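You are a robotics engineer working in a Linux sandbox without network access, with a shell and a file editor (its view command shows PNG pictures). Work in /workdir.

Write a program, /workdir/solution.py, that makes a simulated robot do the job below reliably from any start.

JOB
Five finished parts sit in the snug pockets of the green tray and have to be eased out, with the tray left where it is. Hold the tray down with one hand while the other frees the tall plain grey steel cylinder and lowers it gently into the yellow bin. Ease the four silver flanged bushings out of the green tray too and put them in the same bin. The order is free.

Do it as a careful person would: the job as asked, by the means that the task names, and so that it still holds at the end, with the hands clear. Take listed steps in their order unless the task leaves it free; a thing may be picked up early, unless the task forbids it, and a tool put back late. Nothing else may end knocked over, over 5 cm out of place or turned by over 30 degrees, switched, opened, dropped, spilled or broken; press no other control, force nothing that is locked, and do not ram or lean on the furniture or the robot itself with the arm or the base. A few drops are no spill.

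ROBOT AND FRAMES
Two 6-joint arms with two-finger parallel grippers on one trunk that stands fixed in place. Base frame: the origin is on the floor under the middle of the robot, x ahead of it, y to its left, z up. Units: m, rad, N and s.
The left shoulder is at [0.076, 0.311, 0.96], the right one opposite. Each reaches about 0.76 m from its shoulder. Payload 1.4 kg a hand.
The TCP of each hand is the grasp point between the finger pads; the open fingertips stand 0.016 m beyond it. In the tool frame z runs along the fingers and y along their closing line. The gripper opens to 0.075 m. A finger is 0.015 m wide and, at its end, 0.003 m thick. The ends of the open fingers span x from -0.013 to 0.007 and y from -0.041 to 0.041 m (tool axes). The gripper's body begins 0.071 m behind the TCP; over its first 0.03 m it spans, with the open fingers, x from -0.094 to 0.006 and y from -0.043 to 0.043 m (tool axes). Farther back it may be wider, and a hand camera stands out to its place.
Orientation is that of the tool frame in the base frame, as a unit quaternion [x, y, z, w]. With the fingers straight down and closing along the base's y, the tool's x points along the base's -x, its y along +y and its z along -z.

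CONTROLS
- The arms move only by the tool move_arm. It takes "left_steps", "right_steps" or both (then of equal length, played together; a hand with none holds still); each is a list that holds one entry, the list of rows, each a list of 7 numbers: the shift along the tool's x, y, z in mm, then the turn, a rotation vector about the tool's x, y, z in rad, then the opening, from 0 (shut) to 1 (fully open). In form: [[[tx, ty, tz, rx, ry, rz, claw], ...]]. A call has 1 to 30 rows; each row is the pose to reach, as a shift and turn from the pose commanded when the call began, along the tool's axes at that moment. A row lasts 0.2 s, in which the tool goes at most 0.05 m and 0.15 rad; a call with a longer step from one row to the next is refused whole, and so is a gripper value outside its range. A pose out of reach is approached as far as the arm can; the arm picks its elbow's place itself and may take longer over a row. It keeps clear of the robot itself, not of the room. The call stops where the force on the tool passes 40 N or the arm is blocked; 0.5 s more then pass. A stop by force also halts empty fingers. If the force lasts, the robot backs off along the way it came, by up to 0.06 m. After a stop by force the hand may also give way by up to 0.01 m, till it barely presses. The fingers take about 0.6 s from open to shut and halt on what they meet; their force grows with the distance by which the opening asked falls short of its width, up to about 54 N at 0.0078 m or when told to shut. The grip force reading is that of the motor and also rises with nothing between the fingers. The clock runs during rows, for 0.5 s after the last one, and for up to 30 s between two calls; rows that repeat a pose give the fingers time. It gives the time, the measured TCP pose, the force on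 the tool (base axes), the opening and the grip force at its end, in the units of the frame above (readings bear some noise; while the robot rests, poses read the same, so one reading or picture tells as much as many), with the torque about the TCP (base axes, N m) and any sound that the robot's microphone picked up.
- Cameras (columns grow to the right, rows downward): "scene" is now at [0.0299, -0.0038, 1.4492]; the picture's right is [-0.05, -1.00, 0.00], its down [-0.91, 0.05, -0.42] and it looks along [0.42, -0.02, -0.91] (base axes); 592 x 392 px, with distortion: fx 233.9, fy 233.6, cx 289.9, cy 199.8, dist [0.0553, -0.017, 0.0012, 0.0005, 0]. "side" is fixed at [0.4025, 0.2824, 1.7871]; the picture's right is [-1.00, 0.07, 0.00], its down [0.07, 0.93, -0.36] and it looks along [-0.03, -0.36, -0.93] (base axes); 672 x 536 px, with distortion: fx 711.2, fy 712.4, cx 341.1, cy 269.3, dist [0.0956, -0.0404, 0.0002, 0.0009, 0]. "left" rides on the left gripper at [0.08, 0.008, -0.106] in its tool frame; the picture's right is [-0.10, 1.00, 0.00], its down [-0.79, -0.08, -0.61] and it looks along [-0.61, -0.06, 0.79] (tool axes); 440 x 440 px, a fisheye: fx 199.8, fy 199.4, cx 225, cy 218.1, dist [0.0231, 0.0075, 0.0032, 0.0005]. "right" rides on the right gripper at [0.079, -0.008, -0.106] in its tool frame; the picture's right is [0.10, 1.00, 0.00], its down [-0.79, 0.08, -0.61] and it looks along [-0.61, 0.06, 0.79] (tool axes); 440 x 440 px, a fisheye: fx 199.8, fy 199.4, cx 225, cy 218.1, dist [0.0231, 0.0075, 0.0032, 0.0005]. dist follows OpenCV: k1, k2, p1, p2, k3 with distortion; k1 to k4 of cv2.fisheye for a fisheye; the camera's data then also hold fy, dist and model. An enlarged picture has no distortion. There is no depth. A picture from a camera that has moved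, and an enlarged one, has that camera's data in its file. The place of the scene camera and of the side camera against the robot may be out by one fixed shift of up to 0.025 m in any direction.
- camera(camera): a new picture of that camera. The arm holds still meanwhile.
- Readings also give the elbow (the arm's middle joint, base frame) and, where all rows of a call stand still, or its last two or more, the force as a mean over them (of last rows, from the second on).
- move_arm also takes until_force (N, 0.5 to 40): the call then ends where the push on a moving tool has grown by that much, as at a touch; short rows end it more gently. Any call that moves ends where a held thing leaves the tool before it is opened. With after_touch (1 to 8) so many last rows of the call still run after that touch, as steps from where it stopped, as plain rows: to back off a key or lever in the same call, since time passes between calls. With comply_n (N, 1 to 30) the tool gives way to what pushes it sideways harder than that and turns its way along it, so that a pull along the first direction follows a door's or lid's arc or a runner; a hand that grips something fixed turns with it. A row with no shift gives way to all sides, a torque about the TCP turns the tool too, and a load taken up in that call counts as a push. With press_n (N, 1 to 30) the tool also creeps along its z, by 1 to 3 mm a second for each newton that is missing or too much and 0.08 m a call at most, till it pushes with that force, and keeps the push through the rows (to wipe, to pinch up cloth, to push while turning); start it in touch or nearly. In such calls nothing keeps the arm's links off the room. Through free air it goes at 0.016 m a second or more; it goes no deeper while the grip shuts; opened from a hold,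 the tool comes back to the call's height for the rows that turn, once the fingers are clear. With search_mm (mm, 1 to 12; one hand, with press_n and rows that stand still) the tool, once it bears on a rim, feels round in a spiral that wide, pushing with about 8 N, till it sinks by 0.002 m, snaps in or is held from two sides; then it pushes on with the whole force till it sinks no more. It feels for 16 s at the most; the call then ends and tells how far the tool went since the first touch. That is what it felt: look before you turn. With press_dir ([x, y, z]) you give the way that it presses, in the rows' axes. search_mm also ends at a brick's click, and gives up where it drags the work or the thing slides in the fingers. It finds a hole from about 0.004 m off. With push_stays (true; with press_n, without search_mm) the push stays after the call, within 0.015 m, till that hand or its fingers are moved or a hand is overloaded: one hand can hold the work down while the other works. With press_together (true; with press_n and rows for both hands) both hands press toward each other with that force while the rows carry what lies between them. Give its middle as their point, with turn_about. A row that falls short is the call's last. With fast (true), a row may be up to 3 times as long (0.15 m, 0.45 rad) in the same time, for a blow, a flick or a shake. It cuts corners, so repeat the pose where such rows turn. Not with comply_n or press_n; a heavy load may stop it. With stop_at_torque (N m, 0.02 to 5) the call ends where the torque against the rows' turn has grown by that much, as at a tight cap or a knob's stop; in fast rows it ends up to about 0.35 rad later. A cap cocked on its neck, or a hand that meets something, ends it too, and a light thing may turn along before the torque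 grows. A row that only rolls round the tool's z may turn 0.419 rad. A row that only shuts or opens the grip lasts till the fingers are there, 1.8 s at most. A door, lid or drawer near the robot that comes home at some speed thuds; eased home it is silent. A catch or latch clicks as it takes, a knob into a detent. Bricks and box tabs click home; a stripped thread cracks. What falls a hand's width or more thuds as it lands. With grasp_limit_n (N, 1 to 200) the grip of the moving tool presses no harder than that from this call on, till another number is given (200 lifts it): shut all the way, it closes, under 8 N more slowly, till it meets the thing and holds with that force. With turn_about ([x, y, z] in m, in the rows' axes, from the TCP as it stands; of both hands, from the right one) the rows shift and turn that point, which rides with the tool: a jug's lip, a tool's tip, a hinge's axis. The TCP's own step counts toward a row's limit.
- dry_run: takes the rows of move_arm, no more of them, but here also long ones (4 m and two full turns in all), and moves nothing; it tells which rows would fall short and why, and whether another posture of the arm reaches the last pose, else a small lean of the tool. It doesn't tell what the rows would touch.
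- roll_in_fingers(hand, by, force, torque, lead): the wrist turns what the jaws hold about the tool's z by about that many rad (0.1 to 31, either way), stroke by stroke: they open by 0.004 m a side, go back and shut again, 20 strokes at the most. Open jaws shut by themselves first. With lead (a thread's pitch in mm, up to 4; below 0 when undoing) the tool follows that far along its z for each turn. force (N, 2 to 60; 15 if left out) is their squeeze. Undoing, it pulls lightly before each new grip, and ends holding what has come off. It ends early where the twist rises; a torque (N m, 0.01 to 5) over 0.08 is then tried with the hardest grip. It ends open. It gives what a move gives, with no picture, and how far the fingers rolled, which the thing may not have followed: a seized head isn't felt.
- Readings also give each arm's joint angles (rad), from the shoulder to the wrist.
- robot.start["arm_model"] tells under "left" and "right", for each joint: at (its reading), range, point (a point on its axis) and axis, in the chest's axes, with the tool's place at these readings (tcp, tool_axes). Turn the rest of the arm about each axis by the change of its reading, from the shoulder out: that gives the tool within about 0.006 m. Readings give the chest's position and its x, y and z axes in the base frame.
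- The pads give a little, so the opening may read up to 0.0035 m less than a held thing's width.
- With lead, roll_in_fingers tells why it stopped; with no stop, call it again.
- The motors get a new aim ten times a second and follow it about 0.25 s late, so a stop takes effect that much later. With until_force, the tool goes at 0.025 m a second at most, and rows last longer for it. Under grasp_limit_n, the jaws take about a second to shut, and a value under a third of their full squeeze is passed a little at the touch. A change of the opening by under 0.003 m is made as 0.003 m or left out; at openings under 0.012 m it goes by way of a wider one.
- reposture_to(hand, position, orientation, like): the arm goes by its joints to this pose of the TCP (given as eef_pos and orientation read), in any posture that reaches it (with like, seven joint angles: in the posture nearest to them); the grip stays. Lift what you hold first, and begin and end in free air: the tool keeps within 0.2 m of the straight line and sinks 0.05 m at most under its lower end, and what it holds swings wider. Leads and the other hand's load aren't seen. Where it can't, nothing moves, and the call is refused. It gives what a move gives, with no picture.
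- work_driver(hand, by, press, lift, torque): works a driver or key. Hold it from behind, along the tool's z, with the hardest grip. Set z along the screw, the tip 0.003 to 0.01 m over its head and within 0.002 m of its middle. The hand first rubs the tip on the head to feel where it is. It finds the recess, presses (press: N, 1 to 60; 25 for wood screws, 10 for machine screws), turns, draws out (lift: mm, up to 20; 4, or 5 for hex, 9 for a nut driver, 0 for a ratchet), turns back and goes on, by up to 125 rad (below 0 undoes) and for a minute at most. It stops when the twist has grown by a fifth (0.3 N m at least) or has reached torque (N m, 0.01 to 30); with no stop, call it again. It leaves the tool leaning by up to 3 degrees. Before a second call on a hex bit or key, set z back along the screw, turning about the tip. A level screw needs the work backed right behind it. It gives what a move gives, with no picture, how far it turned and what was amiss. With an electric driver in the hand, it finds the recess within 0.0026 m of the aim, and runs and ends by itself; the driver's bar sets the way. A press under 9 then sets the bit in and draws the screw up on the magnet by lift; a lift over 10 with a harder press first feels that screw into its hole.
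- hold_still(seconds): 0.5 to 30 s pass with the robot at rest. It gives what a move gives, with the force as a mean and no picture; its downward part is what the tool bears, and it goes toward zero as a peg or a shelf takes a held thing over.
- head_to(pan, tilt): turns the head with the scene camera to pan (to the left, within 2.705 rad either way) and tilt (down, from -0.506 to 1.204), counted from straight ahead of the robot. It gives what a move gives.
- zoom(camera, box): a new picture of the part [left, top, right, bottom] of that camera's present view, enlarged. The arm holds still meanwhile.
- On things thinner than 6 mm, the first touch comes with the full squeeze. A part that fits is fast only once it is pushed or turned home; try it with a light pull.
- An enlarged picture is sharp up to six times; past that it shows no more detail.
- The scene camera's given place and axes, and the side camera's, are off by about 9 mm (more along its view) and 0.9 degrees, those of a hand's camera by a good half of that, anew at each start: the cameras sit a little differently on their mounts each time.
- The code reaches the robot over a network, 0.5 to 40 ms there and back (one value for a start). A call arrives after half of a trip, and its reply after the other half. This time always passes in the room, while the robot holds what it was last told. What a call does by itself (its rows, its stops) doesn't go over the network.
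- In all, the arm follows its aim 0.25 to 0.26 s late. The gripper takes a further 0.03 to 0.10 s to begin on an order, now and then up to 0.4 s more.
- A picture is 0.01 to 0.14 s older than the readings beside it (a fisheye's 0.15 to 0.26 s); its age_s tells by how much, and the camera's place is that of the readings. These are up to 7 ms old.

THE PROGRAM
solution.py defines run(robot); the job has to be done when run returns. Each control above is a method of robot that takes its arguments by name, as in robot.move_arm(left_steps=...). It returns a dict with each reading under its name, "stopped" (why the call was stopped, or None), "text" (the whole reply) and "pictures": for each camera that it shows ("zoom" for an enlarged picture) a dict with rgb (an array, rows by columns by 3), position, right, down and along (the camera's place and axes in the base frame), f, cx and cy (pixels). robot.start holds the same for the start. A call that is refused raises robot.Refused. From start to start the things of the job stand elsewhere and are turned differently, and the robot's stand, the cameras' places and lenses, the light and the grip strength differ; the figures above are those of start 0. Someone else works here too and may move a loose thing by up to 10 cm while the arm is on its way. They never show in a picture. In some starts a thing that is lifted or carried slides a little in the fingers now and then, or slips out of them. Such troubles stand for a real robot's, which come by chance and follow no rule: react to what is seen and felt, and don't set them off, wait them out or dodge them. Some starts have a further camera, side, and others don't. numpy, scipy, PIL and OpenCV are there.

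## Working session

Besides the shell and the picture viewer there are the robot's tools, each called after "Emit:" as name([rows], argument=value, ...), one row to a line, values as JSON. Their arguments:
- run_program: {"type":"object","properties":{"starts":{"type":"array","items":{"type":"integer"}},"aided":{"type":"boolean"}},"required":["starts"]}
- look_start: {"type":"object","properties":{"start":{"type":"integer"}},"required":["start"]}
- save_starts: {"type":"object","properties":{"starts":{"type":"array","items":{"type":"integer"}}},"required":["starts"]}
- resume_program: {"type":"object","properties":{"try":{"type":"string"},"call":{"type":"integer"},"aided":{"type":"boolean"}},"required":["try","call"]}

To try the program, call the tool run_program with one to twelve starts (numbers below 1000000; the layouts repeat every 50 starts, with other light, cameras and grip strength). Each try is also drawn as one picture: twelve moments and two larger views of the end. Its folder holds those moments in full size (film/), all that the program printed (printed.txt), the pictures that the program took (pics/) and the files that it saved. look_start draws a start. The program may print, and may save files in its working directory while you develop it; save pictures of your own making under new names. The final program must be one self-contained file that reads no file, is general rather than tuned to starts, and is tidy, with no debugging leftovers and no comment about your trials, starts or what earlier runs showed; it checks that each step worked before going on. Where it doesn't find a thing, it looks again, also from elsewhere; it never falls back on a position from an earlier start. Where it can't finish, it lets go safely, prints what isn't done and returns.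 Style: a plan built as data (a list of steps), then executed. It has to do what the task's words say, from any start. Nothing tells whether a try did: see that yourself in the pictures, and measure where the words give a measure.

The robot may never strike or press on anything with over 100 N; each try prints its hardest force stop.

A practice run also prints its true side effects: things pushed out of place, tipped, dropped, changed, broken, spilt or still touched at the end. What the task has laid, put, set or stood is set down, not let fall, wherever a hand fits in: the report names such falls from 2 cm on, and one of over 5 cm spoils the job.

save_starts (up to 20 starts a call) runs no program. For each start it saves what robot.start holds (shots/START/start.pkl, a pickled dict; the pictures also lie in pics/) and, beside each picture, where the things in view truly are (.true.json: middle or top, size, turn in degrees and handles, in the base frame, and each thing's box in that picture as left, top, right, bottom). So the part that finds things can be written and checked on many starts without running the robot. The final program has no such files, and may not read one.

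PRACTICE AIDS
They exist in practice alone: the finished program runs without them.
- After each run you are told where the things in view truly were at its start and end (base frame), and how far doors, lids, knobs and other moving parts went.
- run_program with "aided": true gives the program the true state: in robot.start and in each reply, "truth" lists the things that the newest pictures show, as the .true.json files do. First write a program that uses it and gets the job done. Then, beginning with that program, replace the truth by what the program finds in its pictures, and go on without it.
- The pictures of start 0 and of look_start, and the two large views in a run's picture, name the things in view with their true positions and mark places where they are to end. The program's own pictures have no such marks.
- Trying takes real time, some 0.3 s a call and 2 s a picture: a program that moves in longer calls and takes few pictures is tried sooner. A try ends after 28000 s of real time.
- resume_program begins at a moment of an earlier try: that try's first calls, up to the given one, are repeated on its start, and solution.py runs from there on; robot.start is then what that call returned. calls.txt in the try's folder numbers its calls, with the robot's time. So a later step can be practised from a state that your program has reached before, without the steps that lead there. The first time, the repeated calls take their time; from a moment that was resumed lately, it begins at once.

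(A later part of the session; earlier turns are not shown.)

View /workdir/runs/017_start0/film.png

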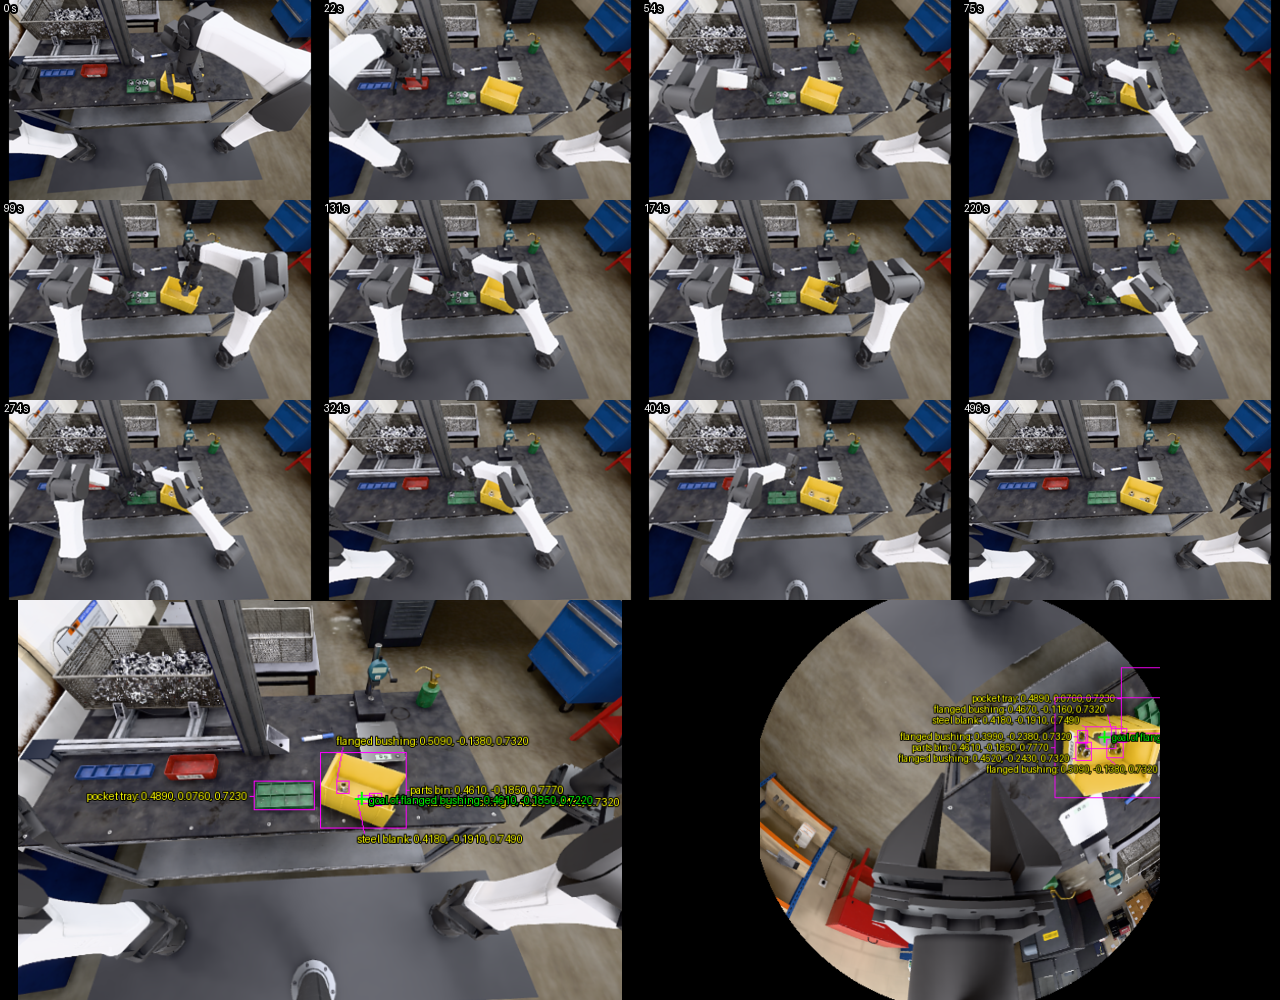

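```bash
cd /workdir/src; wc -l *; cat build.sh; cat p1_geom.py p2_vision.py
```

```text
     2 build.sh
  1260 core.py
    58 debug.py
   201 p1_geom.py
   281 p2_vision.py
   104 p3_belief.py
   286 p4_plan.py
   388 p5_work.py
  2580 total
cd /workdir/src; cat p1_geom.py p2_vision.py p3_belief.py p4_plan.py p5_work.py > core.py
if [ "$1" = final ]; then cp core.py ../solution.py; else cat core.py debug.py $1 > ../solution.py; fi; python -m py_compile ../solution.py; rm -rf ../__pycache__
"""Eases the five parts out of the green tray and sets them down in the yellow bin.

One hand holds the tray down while the other lifts a part straight out of its pocket. A part
that no hand can take all the way is stood on the bench and taken on from there. The job is a
list of steps (see make_plan), which run() carries out.
"""
import functools
import itertools
import math
from collections import namedtuple
from dataclasses import dataclass

import cv2
import numpy as np
from numpy.linalg import inv, norm
from scipy.ndimage import gaussian_filter1d, maximum_filter1d
from scipy.optimize import least_squares
from scipy.sparse.csgraph import dijkstra
from scipy.spatial import ConvexHull
from scipy.spatial.distance import cdist
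from scipy.spatial.transform import Rotation

# ------------------------------------------------------------------ the things (m, N)

BENCH_HEIGHT = 0.715                        # nominal; refined from the pictures
TRAY = np.array([0.205, 0.104, 0.016])      # its frame: x lengthwise, origin on the bench
BIN = np.array([0.150, 0.235, 0.125])       # its frame: the low wall is at -y
PITCH, WALL, FLOOR = 0.0505, 0.003, 0.004
POCKETS = np.array([[(i - 1.5) * PITCH, (j - 0.5) * PITCH, FLOOR] for i in range(4) for j in range(2)])
BIN_RIM, BIN_FOOT, BIN_NOTCH = np.array([(75, 117.5, 125), (72.3, 115, 0), (63, -116.4, 69)]) / 1000   # a corner of each
BIN_WALLS = np.array([                      # opposite corners of the walls, the corner posts and the lip
    [(71, -117.5, 0), (75, 117.5, 125)], [(-75, -117.5, 0), (-71, 117.5, 125)],
    [(-75, 113, 0), (75, 117.5, 125)], [(-75, -117.5, 0), (75, -113, 68)],
    [(63, -117.5, 68), (75, -114, 125)], [(-75, -117.5, 68), (-63, -114, 125)],
    [(-71, 106, 119), (71, 113, 123)]]) / 1000

# width: where it is gripped; tips: height of the fingertips over its foot; lean: most at set-down
Kind = namedtuple("Kind", "name radius height width opening tips weight lean")
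CYLINDER = Kind("steel cylinder", 0.0225, 0.060, 0.045, 0.060, 0.030, 7.3, 0.1)
BUSHING = Kind("flanged bushing", 0.022, 0.026, 0.0275, 0.037, 0.011, 1.0, 0.45)

# ------------------------------------------------------------------ geometry

UP = np.array([0.0, 0.0, 1.0])
DOWNWARD = np.diag([-1.0, 1.0, -1.0])


def unit(v):
    return v / np.maximum(norm(v, axis=-1, keepdims=True), 1e-12)


def vec(*columns):
    return np.stack(np.broadcast_arrays(*columns), -1).astype(float)


def lattice(*axes):
    return np.stack(np.meshgrid(*axes, indexing="ij"), -1).reshape(-1, len(axes))


def turn(v):
    """Rotation matrices of rotation vectors."""
    v = np.array(v, float)
    return Rotation.from_rotvec(v.reshape(-1, 3)).as_matrix().reshape(v.shape + (3,))


def frame(p=(0, 0, 0), rotation=np.eye(3)):
    out = np.zeros(np.broadcast_shapes(np.shape(p)[:-1], np.shape(rotation)[:-2]) + (4, 4))
    out[..., :3, :3], out[..., :3, 3], out[..., 3, 3] = rotation, p, 1
    return out


def nudge(x):
    """The frame of a shift and a rotation vector."""
    return frame(x[:3], turn(x[3:]))


def offset(a, b):
    """Shift and rotation vector that lead from frame a to frame b, in the axes of a."""
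    d = inv(a) @ b
    return np.r_[d[:3, 3], Rotation.from_matrix(d[:3, :3]).as_rotvec()]


def carry(pose, points):
    moved = np.asarray(points) @ np.swapaxes(pose[..., :3, :3], -1, -2)
    return moved + (pose[..., None, :3, 3] if pose.ndim > 2 else pose[:3, 3])


def raised(pose, height):
    return frame(vec(0, 0, height)) @ pose


def attitude(heading, tilt, roll=0.0):
    """Fingers down, then tilted so that they point toward the heading."""
    return turn(vec(0, 0, heading)) @ turn(vec(0, -tilt, 0)) @ DOWNWARD @ turn(vec(0, 0, roll))


Solid = namedtuple("Solid", "pose half rounding margin")


def block(pose, low, high, margin=0.0, rounding=0.0):
    """An upright box between two corners; with rounding alone, a cylinder."""
    low, high = np.array(low, float), np.array(high, float)
    return Solid(pose @ frame((low + high) / 2), np.abs(high - low) / 2, rounding, margin)


def distance(solid, points):
    d = np.abs(carry(inv(solid.pose), points)) - solid.half
    x, y, z = d[..., 0], d[..., 1], d[..., 2]
    r = np.hypot(np.maximum(x, 0), np.maximum(y, 0)) + np.minimum(np.maximum(x, y), 0) - solid.rounding
    return np.hypot(np.maximum(r, 0), np.maximum(z, 0)) + np.minimum(np.maximum(r, z), 0) - solid.margin


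# ------------------------------------------------------------------ the arms

SIDE = {"left": 1, "right": -1}
OTHER = {"left": "right", "right": "left"}
UPPER_ARM, FOREARM, BEND, WRIST = 0.264, 0.2522, 0.2402, 0.074
WRIST_TO_TCP = np.array([0.044, 0.0, 0.1663])
JOINT_LOW = np.array([-1.7, -0.9, BEND + 0.33, -1.46, -1.3, -1.95])
JOINT_HIGH = np.array([1.7, 1.95, 2.9, 1.46, 1.3, 1.95])
STIFFNESS = np.array([80.0, 80, 80, 10, 10, 10])                   # N m / rad
STICTION = np.array([0.004, 0.011, 0.007, 0.004, 0.004, 0.005])    # rad
FULL_OPENING = 0.075
FINGERTIP = np.array([0.004, 0.0, 0.016])
PINCH = np.array([-0.001, 0.0, 0.007])

# Balls that cover a finger (y counted from its pad) and the rest of the hand: x, y, z, radius in mm.
FINGER_BALLS = np.array([
    (4, 1, 13, 3), (-6, 1, 9, 3), (2, 2, 2, 5), (-13, 2, 0, 4), (0, 3, -12, 7), (-21, 3, -12, 7),
    (-2, 6, -28, 10), (-21, 5, -28, 10), (-42, 5, -33, 9), (-5, 10, -52, 15), (-30, 10, -52, 15),
    (-55, 10, -52, 15), (-80, 10, -52, 15)]) / 1000
HAND_BALLS = np.array(
    [(x, y, -72, 16) for x in (-8, -44, -80) for y in (-30, 30)]
    + [(-44, 0, z, 32) for z in (-100, -135, -170)]
    + [(-82, 0, -88, 18), (10, 2, -113, 11), (35, 4, -113, 11), (58, 6, -113, 11), (80, 8, -114, 15)]) / 1000


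def arm_base(hand):
    return np.array([0.06, 0.3 * SIDE[hand], 0.96])


def chain(hand, q):
    """Tool pose, joint pivots and joint axes for the joint angles q."""
    out, across = vec(np.cos(q[..., 0]), np.sin(q[..., 0]), 0), vec(-np.sin(q[..., 0]), np.cos(q[..., 0]), 0)
    shoulder, elbow, pitch, swing, roll = (q[..., i, None] for i in range(1, 6))

    def toward(angle):
        return out * np.sin(angle) + UP * np.cos(angle)

    last = shoulder + elbow + pitch
    links = [0 * out, 0.02 * out, UPPER_ARM * toward(shoulder), FOREARM * toward(shoulder + elbow - BEND),
             WRIST * toward(last), 0 * out]
    pivots = arm_base(hand) + np.cumsum(np.stack(links, -2), -2)
    hinge = toward(last - np.pi / 2)
    z = toward(last) * np.cos(swing) + across * np.sin(swing)
    x = np.cross(hinge, z) * np.sin(roll) - hinge * np.cos(roll)
    axes = np.stack([x, np.cross(z, x), z], -1)
    pose = frame(pivots[..., 5, :] + axes @ WRIST_TO_TCP, axes)
    return pose, pivots, np.stack([UP + 0 * out, across, across, across, hinge, z], -2)


def angles(hand, pose):
    """Joint angles for a tool pose; the elbow comes out straight where it is out of reach."""
    x, y, z = (pose[..., :3, i] for i in range(3))
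    wrist = pose[..., :3, 3] - pose[..., :3, :3] @ WRIST_TO_TCP - arm_base(hand)
    pan = np.arctan2(wrist[..., 1], wrist[..., 0])
    out, across = vec(np.cos(pan), np.sin(pan), 0), vec(-np.sin(pan), np.cos(pan), 0)
    swing = np.arcsin(np.clip((z * across).sum(-1), -1, 1))
    lean = np.arctan2((z * out).sum(-1), -z[..., 2])
    r = (wrist * out).sum(-1) - WRIST * np.sin(lean) - 0.02
    h = wrist[..., 2] + WRIST * np.cos(lean)
    bend = np.arccos(np.clip((r * r + h * h - UPPER_ARM ** 2 - FOREARM ** 2) / (2 * UPPER_ARM * FOREARM), -1, 1))
    shoulder = np.arctan2(r, h) - np.arctan2(FOREARM * np.sin(bend), UPPER_ARM + FOREARM * np.cos(bend))
    hinge = out * np.cos(lean)[..., None] + UP * np.sin(lean)[..., None]
    roll = np.arctan2((y * hinge).sum(-1), -(x * hinge).sum(-1))
    return vec(pan, shoulder, bend + BEND, np.pi - shoulder - bend - BEND - lean, swing, roll)


def in_range(q):
    return ((q > JOINT_LOW) & (q < JOINT_HIGH)).all(-1)


def leverage(hand, q):
    """Torque at each joint that bears a weight of 1 N at the fingers."""
    pose, pivots, axes = chain(hand, q)
    return np.cross(axes, carry(pose, PINCH) - pivots)[:, 2]


def balls(hand, q, gap):
    """Centres and radii of balls that cover the arm, for each row of joint angles."""
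    pose, pivots, axes = chain(hand, q)
    finger = FINGER_BALLS + [0, gap / 2, 0, 0]
    tool = np.vstack([finger, finger * [1, -1, 1, 1], HAND_BALLS * [1, SIDE[hand], 1, 1]])
    shoulder, elbow, pitch, wrist = (pivots[:, i] for i in range(1, 5))
    links = [(wrist + axes[:, 4] * 0.062, 0.045), (pitch + axes[:, 4] * 0.04, 0.05)]
    links += [(pitch + (elbow - pitch) * t, 0.05) for t in (0, 0.25, 0.5, 0.75, 1)]
    links += [(shoulder + (elbow - shoulder) * t, 0.055) for t in (0.35, 0.7)]
    centres = np.concatenate([carry(pose, tool[:, :3]), np.stack([c for c, _ in links], 1)], 1)
    return centres, np.r_[tool[:, 3], [r for _, r in links]]


# ------------------------------------------------------------------ seeing

Sighting = namedtuple("Sighting", "pose cover matched share")


def ramp(value, low, high):
    return np.clip((value - low) / (high - low), 0, 1)


def sample(image, pixels):
    flat = np.float32(pixels).reshape(len(pixels), -1, 2)
    values = cv2.remap(image, flat[..., 0], flat[..., 1], cv2.INTER_LINEAR, borderMode=cv2.BORDER_REPLICATE)
    return values.reshape(pixels.shape[:-1] + image.shape[2:])


def along_lines(lines, step):
    """Evenly spread points on line segments, and the direction at each."""
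    points, directions = [], []
    for a, b in np.array(lines, float):
        count = max(1, round(norm(b - a) / step))
        points += [a + (b - a) * (i + 0.5) / count for i in range(count)]
        directions += [unit(b - a)] * count
    return np.array(points), np.array(directions)


class Picture:
    """A picture with its lens. Its methods take points in the camera's frame."""

    def __init__(self, camera, data):
        self.camera, self.data = camera, data
        self.rgb = np.float32(data["rgb"])
        axes = Rotation.from_matrix(np.array([data["right"], data["down"], data["along"]]).T)
        self.pose = frame(data["position"], axes.as_matrix())
        self.joints = self.mount = self.gap = None
        self.screens = np.zeros((0, 3)), np.zeros(0)

    def shade(self):
        return np.log(self.rgb + 12)

    def brightness(self):
        return np.log(self.rgb @ np.float32([0.3, 0.5, 0.2]) + 15)

    def glitter(self):
        return cv2.morphologyEx(cv2.GaussianBlur(self.brightness, (0, 0), 1.0), cv2.MORPH_GRADIENT, np.ones((5, 5)))

    def green(self):
        r, g, b = cv2.split(cv2.GaussianBlur(self.rgb, (0, 0), 1.0))
        return ramp((g - np.maximum(r, b)) / (g + 20), 0.04, 0.1)

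    def yellow(self):
        r, g, b = cv2.split(cv2.GaussianBlur(self.rgb, (0, 0), 1.0))
        return ramp((np.minimum(r, g) - b) / (np.maximum(r, g) + 20), 0.19, 0.27)

    def pixels(self, points):
        x, y, z = points[..., 0], points[..., 1], points[..., 2]
        if self.data.get("model") == "fisheye":
            r = np.maximum(np.hypot(x, y), 1e-9)
            angle = np.arctan2(r, z)
            scale = angle * np.polyval([*self.data["dist"][::-1], 1], angle * angle) / r
            x, y = x * scale, y * scale
        else:
            x, y = x / np.maximum(z, 1e-3), y / np.maximum(z, 1e-3)
            if self.data.get("model") == "radial":
                k1, k2, p1, p2, k3 = self.data["dist"]
                r2 = np.minimum(x * x + y * y, 3)
                scale = 1 + r2 * (k1 + r2 * (k2 + r2 * k3))
                x, y = (x * scale + 2 * p1 * x * y + p2 * (r2 + 2 * x * x),
                        y * scale + p1 * (r2 + 2 * y * y) + 2 * p2 * x * y)
        return vec(self.data["f"] * x + self.data["cx"], self.data.get("fy", self.data["f"]) * y + self.data["cy"])

    def shows(self, points):
        """Whether points are in the picture and not behind the robot or a part."""
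        pixels, rays = self.pixels(points), unit(points)
        centres, radii = self.screens
        behind = (rays @ centres.T > np.sqrt((centres ** 2).sum(1) - radii ** 2)).any(-1)
        inside = ((pixels > 3) & (pixels < np.array(self.rgb.shape[1::-1]) - 4)).all(-1)
        return inside & (rays[..., 2] > 0.42) & ~behind

    def crossings(self, pose, points, directions):
        """Pixels of points on a thing's edges, and the direction across each edge."""
        pixels = self.pixels(carry(pose, points))
        along = unit(self.pixels(carry(pose, points + 1e-3 * directions)) - pixels)
        return pixels, along[..., ::-1] * [1, -1]


Edges = namedtuple("Edges", "picture points targets normals weights")


def fit_edges(pose, find_edges, spans, leeway, blur=0.4):
    """Moves a pose until its edges lie on those that find_edges(pose, span) finds, in ever narrower spans."""
    def misses(x):
        return np.concatenate([((e.picture.pixels(carry(pose @ nudge(x), e.points)) - e.targets) * e.normals).sum(1)
                               for e in edges])

    def penalties(x):
        miss = misses(x) / max(blur, span * 0.15)
        return np.r_[0.4 * weights * np.sign(miss) * np.sqrt(np.log1p(miss * miss)), x / leeway]

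    x = np.zeros(6)
    for span in spans:
        edges = find_edges(pose @ nudge(x), span)
        weights = np.concatenate([e.weights for e in edges])
        fit = least_squares(penalties, x, x_scale=[0.001] * 3 + [0.01] * 3, max_nfev=20)
        x = fit.x
    matched = ((weights > 0.3) & (np.abs(misses(x)) < 2.25 * blur)).sum()
    visible = sum(e.picture.shows(carry(pose @ nudge(x), e.points)).sum() for e in edges)
    cover = inv(fit.jac[:-6].T @ fit.jac[:-6] + 25 * np.eye(6)) + np.diag(np.square([0.0003] * 3 + [0.002] * 3))
    return Sighting(pose @ nudge(x), cover, matched, matched / max(visible, 1))


TRAY_RIDGES = along_lines(
    [[(i * PITCH, j * PITCH + d, TRAY[2]) for d in (-0.021, 0.021)] for i in range(-2, 3) for j in (-0.5, 0.5)]
    + [[((i + 0.5) * PITCH + d, j * PITCH, TRAY[2]) for d in (-0.021, 0.021)] for i in range(-2, 2) for j in (-1, 0, 1)],
    0.0047)
RIM, FOOT = ([corner * (x, y, 1) for x, y in ((1, -1), (1, 1), (-1, 1), (-1, -1))] for corner in (BIN_RIM, BIN_FOOT))
NOTCH = [(-BIN_NOTCH[0], *RIM[0][1:]), BIN_NOTCH * (-1, 1, 1), BIN_NOTCH, (BIN_NOTCH[0], *RIM[0][1:])]
BIN_EDGES = along_lines([*itertools.pairwise(RIM + NOTCH), *itertools.pairwise(FOOT + FOOT[:1]),
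                         *(np.stack([RIM, FOOT], 1) * (0.988, 0.992, 1))], 0.007)


def tray_edges(picture, pose, span):
    """The bright tops of the tray's walls, sought within span mm of where the pose has them."""
    points, directions = TRAY_RIDGES
    pixels, normals = picture.crossings(pose, points, directions)
    per_mm = np.abs(((picture.pixels(carry(pose, points + 1e-3 * directions[:, [1, 0, 2]])) - pixels) * normals).sum(1))
    per_mm = per_mm[:, None]
    steps = np.linspace(-1, 1, 41) * np.maximum(span * per_mm, 1.5)

    def read(image, shift=0.0):
        return sample(image, pixels[:, None] + (steps + shift)[..., None] * normals[:, None])

    top = (read(picture.brightness, 0.75 * per_mm) + read(picture.brightness, -0.75 * per_mm)) / 2
    flanks = [np.maximum(top - read(picture.brightness, side * np.maximum(1.5 * per_mm + 1.3, 2)), 0) for side in (1, -1)]
    return strongest(picture, pose, points, pixels, normals, steps,
                     (np.sqrt(flanks[0] * flanks[1]) * read(picture.green) - 0.04) / 0.12)


def hits_bin(eye, through):
    """Whether sight lines, given in the bin's frame, meet its walls or its floor."""
    faces = ConvexHull(RIM + FOOT).equations
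    rays = through - eye
    slopes = rays @ faces[:, :3].T
    t = -(faces[:, :3] @ eye + faces[:, 3]) / slopes
    enter, leave = np.where(slopes < 0, t, 0).max(1), np.where(slopes > 0, t, np.inf).min(1)

    def open_at(t):
        x, y, z = (eye + t[:, None] * rays).T
        return (t <= 0) | (z > BIN[2] - 1e-6) | ((y < 0) & (np.abs(x) < BIN_NOTCH[0]) & (z > BIN_NOTCH[2]))

    return (enter < leave) & ~(open_at(enter) & open_at(leave))


def bin_edges(picture, pose, span):
    """The outline of the yellow bin, sought within span mm of where the pose has it."""
    points, directions = BIN_EDGES
    eye = inv(pose)[:3, 3]
    aside = 0.002 * unit(np.cross(points - eye, directions))
    outward = 1.0 * hits_bin(eye, points - aside) - hits_bin(eye, points + aside)
    rim = np.flatnonzero(outward) if outward.any() else [0]
    points, directions, aside = points[rim], directions[rim], aside[rim] * outward[rim, None]
    pixels, normals = picture.crossings(pose, points, directions)
    per_mm = ((picture.pixels(carry(pose, points + aside / 2)) - pixels) * normals).sum(1)[:, None]
    normals = normals * np.sign(per_mm)
    steps = np.linspace(-1, 1, 61) * np.maximum(span * np.abs(per_mm), 2)

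    def read(image, shift):
        return sample(image, pixels[:, None] + (steps + shift)[..., None] * normals[:, None])

    contrast = norm(read(picture.rgb, -0.8) - read(picture.rgb, 0.8), axis=-1)
    response = contrast * (read(picture.yellow, -2.5) - read(picture.yellow, 3.5))
    return strongest(picture, pose, points, pixels, normals, steps, (response - 5) / 25)


def strongest(picture, pose, points, pixels, normals, steps, response):
    best, rows = response.argmax(1), np.arange(len(points))
    weights = response[rows, best].clip(0, 1) * (best % (steps.shape[1] - 1) > 0) * picture.shows(carry(pose, points))
    return [Edges(picture, points, pixels + normals * steps[rows, best, None], normals, weights)]


Look = namedtuple("Look", "size level colour edges spans blur")
LOOKS = {"tray": Look(TRAY, 0.012, "green", tray_edges, (12, 8, 5, 3, 2), 0.45),
         "bin": Look(BIN, 0.11, "yellow", bin_edges, (30, 18, 10, 6, 4), 0.7)}


def guesses(picture, name, pose, reach, turns, count):
    """Poses within reach of this one, shifted and turned on the bench, whose footprint has the thing's colour."""
    look, cell = LOOKS[name], 0.004
    half = int((norm(look.size[:2]) / 2 + 0.015) / cell)
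    own, wide = (np.arange(-n, n + 1) * cell for n in (half, half + int(reach / cell)))
    ground = carry(pose, lattice(wide, wide, [look.level])).reshape(len(wide), -1, 3)
    evidence = np.float32((2 * sample(getattr(picture, look.colour), picture.pixels(ground)) - 0.7) * picture.shows(ground))
    scores = []
    for angle in turns:
        outside = (np.abs(lattice(own, own) @ turn(UP * angle)[:2, :2]) - look.size[:2] / 2).max(1)
        template = np.select([outside < 0.001, outside < 0.016], [1, -1]).reshape(len(own), -1)
        scores.append(cv2.matchTemplate(evidence, np.float32(template), cv2.TM_CCORR))
    scores, found = np.ravel(scores), []
    places = lattice(turns, wide[half:-half], wide[half:-half])
    for _ in range(count):
        angle, x, y = place = places[scores.argmax()]
        scores[norm((places - place) * [0.06, 1, 1], axis=1) < 0.018] = -np.inf
        found.append(pose @ frame([x, y, 0], turn(UP * angle)))
    return found


def sight(picture, name, poses, least=45, share=0.6):
    """The best fit of the tray or the bin that starts from one of these poses, or None."""
    look, leeway = LOOKS[name], np.array([0.03, 0.03, 0.015, 0.05, 0.05, 0.2])
    fits = [fit_edges(pose, functools.partial(look.edges, picture), look.spans, leeway, look.blur) for pose in poses]
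    best = max(fits, key=lambda fit: fit.matched * fit.share)
    return best if best.matched >= least and best.share >= share else None


def disc(radius):
    square = lattice(*[np.linspace(-radius, radius, 13)] * 2, [0])
    return square[norm(square, axis=1) <= radius]


def pocket_contents(views):
    """The pocket of the cylinder and those of the bushings, from (picture, tray pose) pairs."""
    def average(image, points, hidden_by=None):
        values = []
        for picture, pose in views:
            seen = carry(pose, points)
            clear = picture.shows(seen)
            if hidden_by is not None:
                axis = carry(pose, hidden_by + vec(0, 0, np.linspace(0.015, CYLINDER.height, 5)))
                clear &= norm(np.cross(unit(seen)[:, None], axis), axis=-1).min(1) > CYLINDER.radius
            values += list(sample(getattr(picture, image), picture.pixels(seen))[clear])
        return np.mean(values) if len(values) > 20 else 1.0

    column = np.vstack([disc(0.014) + UP * z for z in (0.01, 0.025, CYLINDER.height)])
    cylinder = min(POCKETS, key=lambda p: average("green", p + column) + average("glitter", p + column))
    return cylinder, [p for p in POCKETS if average("green", p + disc(0.017) + UP * 0.008, cylinder) < 0.5]


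def finger_edges(hand, gap):
    """Edges of the fingers that the hand's own camera sees, in the tool's frame."""
    finger = [[(7, 2.45, 15), (7, 7.4, -12.5)], [(7, 7.4, -12.5), (7, 21.45, -46)], [(-8.1, 0.1, 12), (-17.9, 0.1, 0)],
              [(-17.9, 0.1, 0), (-40.1, 1.6, -25)]] + [[(6, 0.2, 16), (6, 1.4, 16)]] * 3
    rack = [[(7, -30, -64), (7, -14, -64)], [(7, -35, -66), (7, -35, -72)]]
    return along_lines(np.vstack([(np.array(lines) / 1000 + [0, gap / 2, 0]) * [1, side, 1]
                                  for side, lines in ((SIDE[hand], finger + rack), (-SIDE[hand], finger))]), 0.003)


def camera_mount(pictures, nominal):
    """Where a hand's camera truly sits in the tool's frame, from its pictures of the open fingers."""
    points, directions = finger_edges(pictures[0].camera, pictures[0].gap)
    points, directions = carry(inv(nominal), points), directions @ nominal[:3, :3]

    def contrast(picture, pose, steps):
        pixels, normals = picture.crossings(pose, points, directions)
        sides = [sum(sample(picture.shade, (pixels + k * normals[:, ::-1] * [1, -1])[:, None]
                            + (steps + side)[:, None] * normals[:, None]) for k in (-1.5, 0, 1.5)) for side in (-0.8, 0.8)]
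        step = norm(sides[0] - sides[1], axis=-1) / 3
        return pixels, normals, step / (step + 0.25)

    def find_edges(pose, span):
        steps, found = np.linspace(-0.6, 0.6, 41) * span, []
        for picture in pictures:
            pixels, normals, response = contrast(picture, pose, steps)
            found += strongest(picture, pose, points, pixels, normals, np.tile(steps, (len(points), 1)), response)
        return found

    shifts, score = lattice(range(-14, 15), range(-14, 15), range(-30, 31, 2)) / 1000, 0
    steps = np.arange(-70, 70.1, 0.5)
    for picture in pictures:
        pixels, normals, response = (a[::2] for a in contrast(picture, frame(), steps))
        response = gaussian_filter1d(maximum_filter1d(response, 5), 2)
        across = ((picture.pixels(points[::2] + shifts[:, None]) - pixels) * normals).sum(-1)
        score = score + response[np.arange(len(pixels)), np.searchsorted(steps[:-1], across - 0.25)].mean(1)
    fits = [fit_edges(frame(shifts[score.argmax()] + UP * depth), find_edges, (6.5, 4, 2.5), np.array([1] * 3 + [0.015] * 3))
            for depth in (0, -0.003, 0.003)]
    return nominal @ inv(max(fits, key=lambda fit: fit.matched).pose)
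```

```bash
cd /workdir/src; cat p3_belief.py p4_plan.py
```

```text
# ------------------------------------------------------------------ what the robot believes

@dataclass(eq=False)
class Part:
    kind: Kind
    on: str              # "tray", "bin", "bench", "hand" or "lost"
    spot: np.ndarray     # the point under its middle, in the frame of what it rests on
    lying: float = None  # the heading of its axis, if it lies on its side


class Belief:
    """One Kalman filter over the places of tray, bin and bench and the errors of arms and head."""

    ARM = [0.015] * 3 + [0.03] * 3 + [0.003] * 3      # joint offsets and a shift
    SPREAD = {"left": ARM, "right": ARM, "scene": [0.018] * 3 + [0.015] * 3,
              "tray": [0.3, 0.3, 1.0], "bin": [0.3, 0.3, 1.0], "bench": [0.005]}

    def __init__(self):
        ends = np.cumsum([len(s) for s in self.SPREAD.values()])
        self.slot = {name: slice(end - len(s), end) for (name, s), end in zip(self.SPREAD.items(), ends)}
        self.state = np.zeros(ends[-1])
        self.moved = set()
        self.cover = np.diag(np.concatenate(list(self.SPREAD.values())) ** 2)

    def of(self, name, state=None):
        return (self.state if state is None else state)[self.slot[name]]

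    def thing(self, name, state=None):
        x, y, yaw = (0, 0, 0) if name == "bench" else self.of(name, state)
        return frame([x, y, BENCH_HEIGHT + self.of("bench", state)[0]], turn([0, 0, yaw]))

    def place(self, part):
        return carry(self.thing(part.on), part.spot)

    def tool(self, hand, q, state=None):
        error = self.of(hand, state)
        return frame(error[6:]) @ chain(hand, q + error[:6])[0]

    def joints(self, hand, pose):
        error = self.of(hand)
        return angles(hand, frame(-error[6:]) @ pose) - error[:6]

    def balls(self, hand, q, gap):
        error = self.of(hand)
        centres, radii = balls(hand, np.atleast_2d(q) + error[:6], gap)
        return centres + error[6:], radii

    def camera(self, picture, state=None):
        if picture.camera == "scene":
            return picture.pose @ nudge(self.of("scene", state))
        return self.tool(picture.camera, picture.joints, state) @ picture.mount

    def doubt(self, name, spread):
        self.cover[self.slot[name], self.slot[name]] += np.diag(np.square(spread))

    def put(self, name, pose):
        """Forgets where a thing was and starts afresh from this pose."""
        self.of(name)[:] = pose[0, 3], pose[1, 3], np.arctan2(pose[1, 0], pose[0, 0])
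        self.doubt(name, self.SPREAD[name])

    def learn(self, picture, name, sighting, gate=np.inf):
        """Takes in a thing's pose in a camera's frame, unless it is more surprising than the gate."""
        def miss(state):
            return offset(sighting.pose, inv(self.camera(picture, state)) @ self.thing(name, state))

        state = self.state
        for _ in range(2):
            here = miss(state)
            slope = np.array([miss(state + step) - here for step in np.eye(len(state)) * 1e-5]).T / 1e-5
            news = slope @ (state - self.state) - here
            weight = inv(slope @ self.cover @ slope.T + sighting.cover)
            gain = self.cover @ slope.T @ weight
            state = self.state + gain @ news
        if news @ weight @ news > gate:
            return False
        cover = self.cover - gain @ slope @ self.cover
        self.state, self.cover = state, (cover + cover.T) / 2
        return True

    def learn_moved(self, picture, name, sighting):
        """Takes in a sighting of a thing at a new place, provided that it stands on the bench there."""
        state, cover = self.state.copy(), self.cover.copy()
        self.put(name, self.camera(picture) @ sighting.pose)
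        if self.learn(picture, name, sighting, gate=40):
            self.moved.add(name)
            return True
        self.state, self.cover = state, cover
        return False


@dataclass
class Arm:
    joints: np.ndarray = None    # as read
    gap: float = FULL_OPENING    # as read
    aim: np.ndarray = None       # the pose last commanded
    opening: float = FULL_OPENING
    mount: np.ndarray = None     # the camera in the tool's frame
    load: float = 0.0            # downward force on the fingers; below zero while they press
    part: Part = None
    foot: np.ndarray = None      # the frame under the held part, in the tool's frame
    tilt: float = 0.0            # of its grip on that part
    stance: "Stance" = None      # where it last came down, till it has risen again


# ------------------------------------------------------------------ choosing poses and ways

class Setback(Exception):
    """A step did not work out."""


# A tool pose for work at a spot, both in the frame of a thing; the hand comes down from rise above it.
Stance = namedtuple("Stance", "cost hand thing spot pose rise tilt")
TILTS = np.radians([-20, -10, 0, 10, 20, 30, 40, 48, 55])
RELAY_COST = 5.0
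SPACING = 0.051
PLATFORM = block(frame(), (-0.2, -0.47, 0.82), (0.16, 0.47, 0.885))


def cheapest(stances, key):
    best = {}
    for stance in stances:
        if key(stance) not in best or stance.cost < best[key(stance)].cost:
            best[key(stance)] = stance
    return best


def lean_of(stance, tilt):
    """How far a part that was gripped at this tilt leans in the stance."""
    return math.hypot(stance.tilt - tilt, stance.pose[2, 1])


def lean_cost(stance, tilt):
    return 12 * lean_of(stance, tilt) ** 2


class Planner:
    """Finds stances and ways that the arms reach without touching anything."""

    def __init__(self, belief, arms, parts):
        self.belief, self.arms, self.parts = belief, arms, parts
        self.fences = [PLATFORM]
        self.bench_spots = np.zeros((0, 3))

    def fence_off_background(self):
        """Keeps the arms out of the unsurveyed room behind the tray."""
        tray = self.belief.thing("tray")
        behind = -np.sign(carry(inv(tray), np.zeros(3))[1])
        toward_bin = np.sign((inv(tray) @ self.belief.thing("bin"))[0, 3])
        self.fences = [PLATFORM, block(tray, (-0.6 * toward_bin, 0.17 * behind, 0), (0.03 * toward_bin, 0.6 * behind, 1))]

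    def solids(self, without=None, wall_margin=0.0):
        tray, box = self.belief.thing("tray"), self.belief.thing("bin")
        out = self.fences + [block(self.belief.thing("bench"), (-2, -2, -1), (2, 2, 0))]
        x, y, z = TRAY * [0.5, 0.5, 1]
        out += [block(tray, (i * PITCH - WALL / 2, -y, 0), (i * PITCH + WALL / 2, y, z), wall_margin) for i in range(-2, 3)]
        out += [block(tray, (-x, i * PITCH - WALL / 2, 0), (x, i * PITCH + WALL / 2, z), wall_margin) for i in range(-1, 2)]
        out += [block(box, low, high) for low, high in BIN_WALLS]
        for part in self.parts:
            if part is not without and part.on in ("tray", "bin", "bench"):
                radius = part.kind.radius if part.lying is None else np.hypot(part.kind.radius, part.kind.height / 2)
                height = part.kind.height if part.lying is None else 2 * part.kind.radius
                out.append(block(frame(self.belief.place(part)), (0, 0, 0), (0, 0, height), 0.002, radius))
        return out

    def room(self, hand, q, gap, solids, laden=False, other=True):
        """Clearance of each row of joint angles from each solid and, last, from the other arm."""
        centres, radii = self.belief.balls(hand, q, gap)
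        radii = radii + 0.006 * (radii > 0.011)
        arm = self.arms[hand]
        if laden and arm.part:
            kind = arm.part.kind
            middle = carry(self.belief.tool(hand, np.atleast_2d(q)) @ arm.foot, [UP * kind.height / 2])
            centres, radii = np.concatenate([centres, middle], 1), np.r_[radii, np.hypot(kind.radius, kind.height / 2)]
        gaps = [(distance(solid, centres) - radii).min(1) for solid in solids]
        if other:
            partner = self.arms[OTHER[hand]]
            gaps.append(self.apart(centres, radii, *self.belief.balls(OTHER[hand], partner.joints, partner.gap)))
        return np.array(gaps).T

    @staticmethod
    def apart(centres, radii, other_centres, other_radii):
        between = cdist(centres.reshape(-1, 3), other_centres.reshape(-1, 3)) - np.tile(other_radii, len(other_centres))
        return (between.min(1).reshape(centres.shape[:2]) - radii).min(1) - 0.006

    def descent(self, stance, count=4):
        """Joint angles from above a stance down to it."""
        pose = self.belief.thing(stance.thing) @ stance.pose
        return self.belief.joints(stance.hand, raised(pose, np.linspace(stance.rise, 0, count)))

    def rank(self, hand, thing, spots, poses, tilts, costs, rise, gap, solids, other):
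        """The stances among these that the hand can come down to, best first."""
        world = self.belief.thing(thing) @ poses
        q = np.array([self.belief.joints(hand, raised(world, h)) for h in np.linspace(0, rise, 2 + int(rise / 0.06))])
        keep = np.flatnonzero(in_range(q).all(0))
        strain = np.exp(-np.minimum(q - JOINT_LOW, JOINT_HIGH - q).min(0).clip(0) / 0.15).sum(1)
        costs = costs + strain + 0.3 * q[0, :, 4] ** 2 + 0.1 * q[0, :, 5] ** 2
        room = np.full((len(keep), 1), np.inf)
        for level in q:
            if len(keep):
                room = np.minimum(room, self.room(hand, level[keep], gap, solids, other=other))
                keep, room = keep[room.min(1) > 0], room[room.min(1) > 0]
        costs[keep] += np.exp(-room / 0.006).sum(1)
        return [Stance(costs[i], hand, thing, spots[i], poses[i], rise, tilts[i]) for i in keep[np.argsort(costs[keep])]]

    def bearing(self, hand, thing, spots):
        """Heading from the arm's base to each spot, in the thing's frame."""
        away = spots - carry(inv(self.belief.thing(thing)), arm_base(hand))
        return np.arctan2(away[..., 1], away[..., 0])

    @staticmethod
    def grip(part, heading, tilt, lean=0.0):
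        """The tool's pose over the point on which a part rests."""
        tips = part.kind.tips if part.lying is None else 0.008
        axes = turn(vec(np.cos(heading) * lean, np.sin(heading) * lean, 0)) @ attitude(heading, tilt)
        return frame(vec(0, 0, tips + 0.009 * np.cos(tilt) + 0.008 * np.sin(tilt)) - axes @ PINCH, axes)

    def grips(self, hand, part, thing, spots, other=False):
        """Stances in which a hand grips the part at one of these spots of the tray or the bench."""
        spots = np.atleast_2d(spots)
        headings = np.radians(np.arange(-110, 111, 10)) if part.lying is None else [part.lying, part.lying + np.pi]
        index, heading, tilt = lattice(range(len(spots)), headings, TILTS).T
        spots = spots[index.astype(int)]
        if part.lying is None:
            heading = heading + self.bearing(hand, thing, spots)
        gap = part.kind.opening if thing == "tray" else FULL_OPENING
        poses = frame(spots) @ self.grip(part, heading, tilt)
        return self.rank(hand, thing, spots, poses, tilt, 1.5 * tilt ** 2, 0.065, gap, self.solids(part), other)

    def bin_stances(self, hand, part, other=False):
        """Stances over the free spots of the bin's floor, some of them leaning sideways."""
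        x, y = BIN[:2] / 2 - WALL - 0.037
        spots = lattice(np.linspace(-x, x, 5), np.linspace(-y, y, 10), [FLOOR])
        for inside in self.parts:
            if inside.on == "bin":
                spots = spots[norm(spots - inside.spot, axis=1) > SPACING - 0.002]
        sideways = [0] if part.kind is CYLINDER else [-0.36, -0.18, 0, 0.18, 0.36]
        index, heading, tilt, lean = lattice(range(len(spots)), np.radians(np.arange(0, 360, 15)), TILTS, sideways).T
        spots = spots[index.astype(int)]
        poses = frame(spots + vec(0, 0, 0.02 * np.abs(lean))) @ self.grip(part, heading, tilt, lean)
        return self.rank(hand, "bin", spots, poses, tilt, 0 * tilt, BIN[2] + 0.02, part.kind.opening, self.solids(part), other)

    def packing_costs(self, stances, count):
        """For each spot, how much harder it gets to place this many more parts once it is taken."""
        best = list(cheapest(stances, lambda s: tuple(s.spot)).values())
        spots, costs = np.array([s.spot for s in best]), np.array([s.cost + lean_cost(s, max(s.tilt, 0)) for s in best])
        clash = cdist(spots, spots) < SPACING
        sets = np.zeros((1, 0), int)
        for _ in range(count):
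            row, more = np.nonzero(~clash[sets].any(1) & (np.arange(len(spots)) > sets.max(1, initial=-1)[:, None]))
            sets = np.c_[sets[row], more] if len(row) else sets
        totals = costs[sets].sum(1) - costs[sets].sum(1).min()

        @functools.cache
        def cost(spot):
            return totals[~(norm(spots - spot, axis=1) < SPACING)[sets].any(1)].min(initial=12.0)

        return cost

    def bin_goals(self, part, busy):
        """For each hand and tilt of grip, the best stance in the bin."""
        stances = [s for hand in SIDE for s in self.bin_stances(hand, part, hand == busy)]
        waiting = [p for p in self.parts if p is not part and p.on != "bin"]
        later = [s for hand in SIDE for s in self.bin_stances(hand, Part(BUSHING, "hand", None))] if waiting else []
        packing = self.packing_costs(later, len(waiting)) if later else lambda spot: 0
        goals = {}
        for hand, tilt in itertools.product(SIDE, TILTS):
            fitting = [s for s in stances if s.hand == hand and lean_of(s, tilt) < part.kind.lean]
            costs = [s.cost + lean_cost(s, tilt) + packing(tuple(s.spot)) for s in fitting]
            if fitting:
                goals[hand, tilt] = fitting[np.argmin(costs)]._replace(cost=min(costs))
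        return goals

    def holds(self, hand):
        """Stances in which the shut fingertips stand in an empty pocket."""
        taken = [part.spot for part in self.parts if part.on == "tray"]
        spots = POCKETS[cdist(POCKETS, taken).min(1) > 0.04]
        index, heading, tilt, roll = lattice(range(len(spots)), np.radians(np.arange(-75, 76, 15)),
                                             np.radians([0, 15, 25, 35, 45, 52, 58]), np.radians([-90, -50, 0, 50, 90])).T
        spots = spots[index.astype(int)]
        heading = heading + self.bearing(hand, "tray", spots)
        axes = attitude(heading, tilt, roll)
        ahead = vec(np.cos(heading), np.sin(heading), 0) * 0.006 * np.tan(tilt)[:, None]
        poses = frame(spots + ahead - axes @ FINGERTIP, axes)
        return self.rank(hand, "tray", spots, poses, tilt, 1.5 * tilt ** 2, 0.06, 0.0, self.solids(wall_margin=0.005), False)

    def hold_beside(self, grip, holds):
        """The best of these holds that leaves room for the gripping hand, or None."""
        hand = OTHER[grip.hand]
        q = self.belief.joints(hand, self.belief.thing("tray") @ np.array([hold.pose for hold in holds]))
        room = self.apart(*self.belief.balls(hand, q, 0.0), *self.belief.balls(grip.hand, self.descent(grip, 2), 0.06)) - 0.012
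        costs = np.where(room > 0, [hold.cost for hold in holds] + 2 * np.exp(-np.abs(room) / 0.012), np.inf)
        return holds[costs.argmin()]._replace(cost=costs.min()) if np.isfinite(costs.min()) else None

    def destinations(self, part, busy=None):
        """For each hand and tilt of grip, where to take the part: to the bin, or first to the bench.

        The busy hand, which has the part already, keeps clear of the other arm as that now stands.
        """
        def grasp(stance):
            return stance.hand, stance.tilt

        direct = self.bin_goals(part, busy)
        middles = carry(self.belief.thing("bench"), self.bench_spots + UP * 0.01)
        standing = [block(self.belief.thing(name), -size / 2, size / 2) for name, size in (("tray", TRAY), ("bin", BIN))]
        standing += [block(frame(self.belief.place(p)), -UP, UP, 0, 0.04) for p in self.parts if p.on == "bench" and p is not part]
        spots = self.bench_spots[np.min([distance(solid, middles) for solid in standing], axis=0) > 0.04]
        on_bench = [s for hand in SIDE for s in self.grips(hand, part, "bench", spots, hand == busy)]
        onward = cheapest([s._replace(cost=s.cost + direct[grasp(s)].cost) for s in on_bench if grasp(s) in direct],
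                          lambda s: tuple(s.spot))
        relays = [s._replace(cost=s.cost + onward[tuple(s.spot)].cost + RELAY_COST)
                  for s in on_bench if tuple(s.spot) in onward]
        return cheapest([*direct.values(), *relays], grasp)

    def route(self, part):
        """The best hold on the tray (None for a part on the bench), grip and destination."""
        goals = self.destinations(part)
        options = []
        for hand in SIDE:
            grips = [g for g in self.grips(hand, part, part.on, part.spot) if (hand, g.tilt) in goals]
            grips.sort(key=lambda g: g.cost + goals[hand, g.tilt].cost)
            holds = self.holds(OTHER[hand]) if grips and part.on == "tray" else []
            if holds and self.arms[OTHER[hand]].load < 0:
                holds.append(self.arms[OTHER[hand]].stance._replace(cost=holds[0].cost - 1.5))
            least = min((hold.cost for hold in holds), default=0)
            for grip in grips:
                goal = goals[hand, grip.tilt]
                if any(option[0] < grip.cost + goal.cost + least for option in options):
                    break
                hold = self.hold_beside(grip, holds) if holds else None
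                if hold or part.on != "tray":
                    options.append((grip.cost + goal.cost + (hold.cost if hold else 0), hold, grip, goal))
        if not options:
            raise Setback(f"no hand can take the {part.kind.name} from the {part.on} toward the bin")
        return min(options, key=lambda option: option[0])[1:]

    def viewpoints(self, hand, point):
        """Joint angles from which the hand's camera overlooks a point from a safe height, best first."""
        heading, tilt, height = lattice(np.radians([0, -35, 35]), np.radians([0, 15, 30, 45]), [0.2, 0.25]).T
        axes = attitude(heading + self.bearing(hand, "bench", point), tilt)
        spots = np.tile(point * [1, 1, 0], (len(tilt), 1))
        poses = frame(spots - axes[:, :, 2] * (height / np.cos(tilt))[:, None], axes)
        solids = [solid if solid is PLATFORM else solid._replace(margin=0.03) for solid in self.solids()]
        return [self.descent(s)[0] for s in self.rank(hand, "bench", spots, poses, tilt, tilt + 5 * height, 0.0, FULL_OPENING, solids, True)]

    def low_near_bin(self, hand, q):
        """Whether the arm would be where the bin could stand if someone shifted it."""
        zone = block(self.belief.thing("bin"), BIN * [-0.5, -0.5, 0], BIN * [0.5, 0.5, 0.98], rounding=0.11)
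        return self.room(hand, q, self.arms[hand].gap, [zone], laden=True, other=False)[:, 0] < 0

    def way(self, hand, goal):
        """Corners of a way through free air to these joint angles."""
        arm, solids = self.arms[hand], self.solids()
        ends = np.array([arm.joints, goal])
        end_room = self.room(hand, ends, arm.gap, solids, laden=True)
        lever = np.array([0.5, 0.5, 0.35, 0.24, 0.17, 0.08])
        dice = np.random.default_rng(0)
        back, up = lattice([0, 0.03, 0.07], [0.04, 0.08, 0.12]).T
        above = [self.belief.joints(hand, frame(vec(-back * np.cos(q[0]), -back * np.sin(q[0]), up)) @ self.belief.tool(hand, q))
                 for q in ends]

        def free(q, margin):
            gone = cdist(q * lever, ends * lever)[..., None]
            needed = np.minimum(margin, (end_room - 0.003 + 0.12 * gone).min(1))
            return (self.room(hand, q, arm.gap, solids, laden=True) > needed).all(1)

        for margin, count in ((0.03, 150), (0.02, 400), (0.008, 800)):
            q = ends[0] + dice.random((count, 1)).round(0) * (ends[1] - ends[0])
            q = q + dice.random((count, 1)) * dice.normal([0, -0.3, 0.2, 0, 0, 0], 0.35, (count, 6))
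            q = np.vstack([q, *above])
            nodes = np.vstack([ends, q[in_range(q) & free(q, margin)]])
            low = self.low_near_bin(hand, nodes)
            lengths = cdist(nodes * lever, nodes * lever) * (1 + 2 * (low | low[:, None])) + 0.04
            checked = set()
            for _ in range(count):
                before = dijkstra(lengths, indices=1, return_predecessors=True)[1]
                if before[0] < 0:
                    break
                trail = [0]
                while trail[-1] != 1:
                    trail.append(before[trail[-1]])
                for a, b in itertools.pairwise(trail):
                    if (a, b) not in checked and not free(np.linspace(nodes[a], nodes[b], int(lengths[a, b] / 0.01)), margin).all():
                        lengths[a, b] = lengths[b, a] = 0
                        break
                    checked.add((a, b))
                else:
                    return nodes[trail[1:]]
        raise Setback(f"the {hand} arm finds no free way")
```

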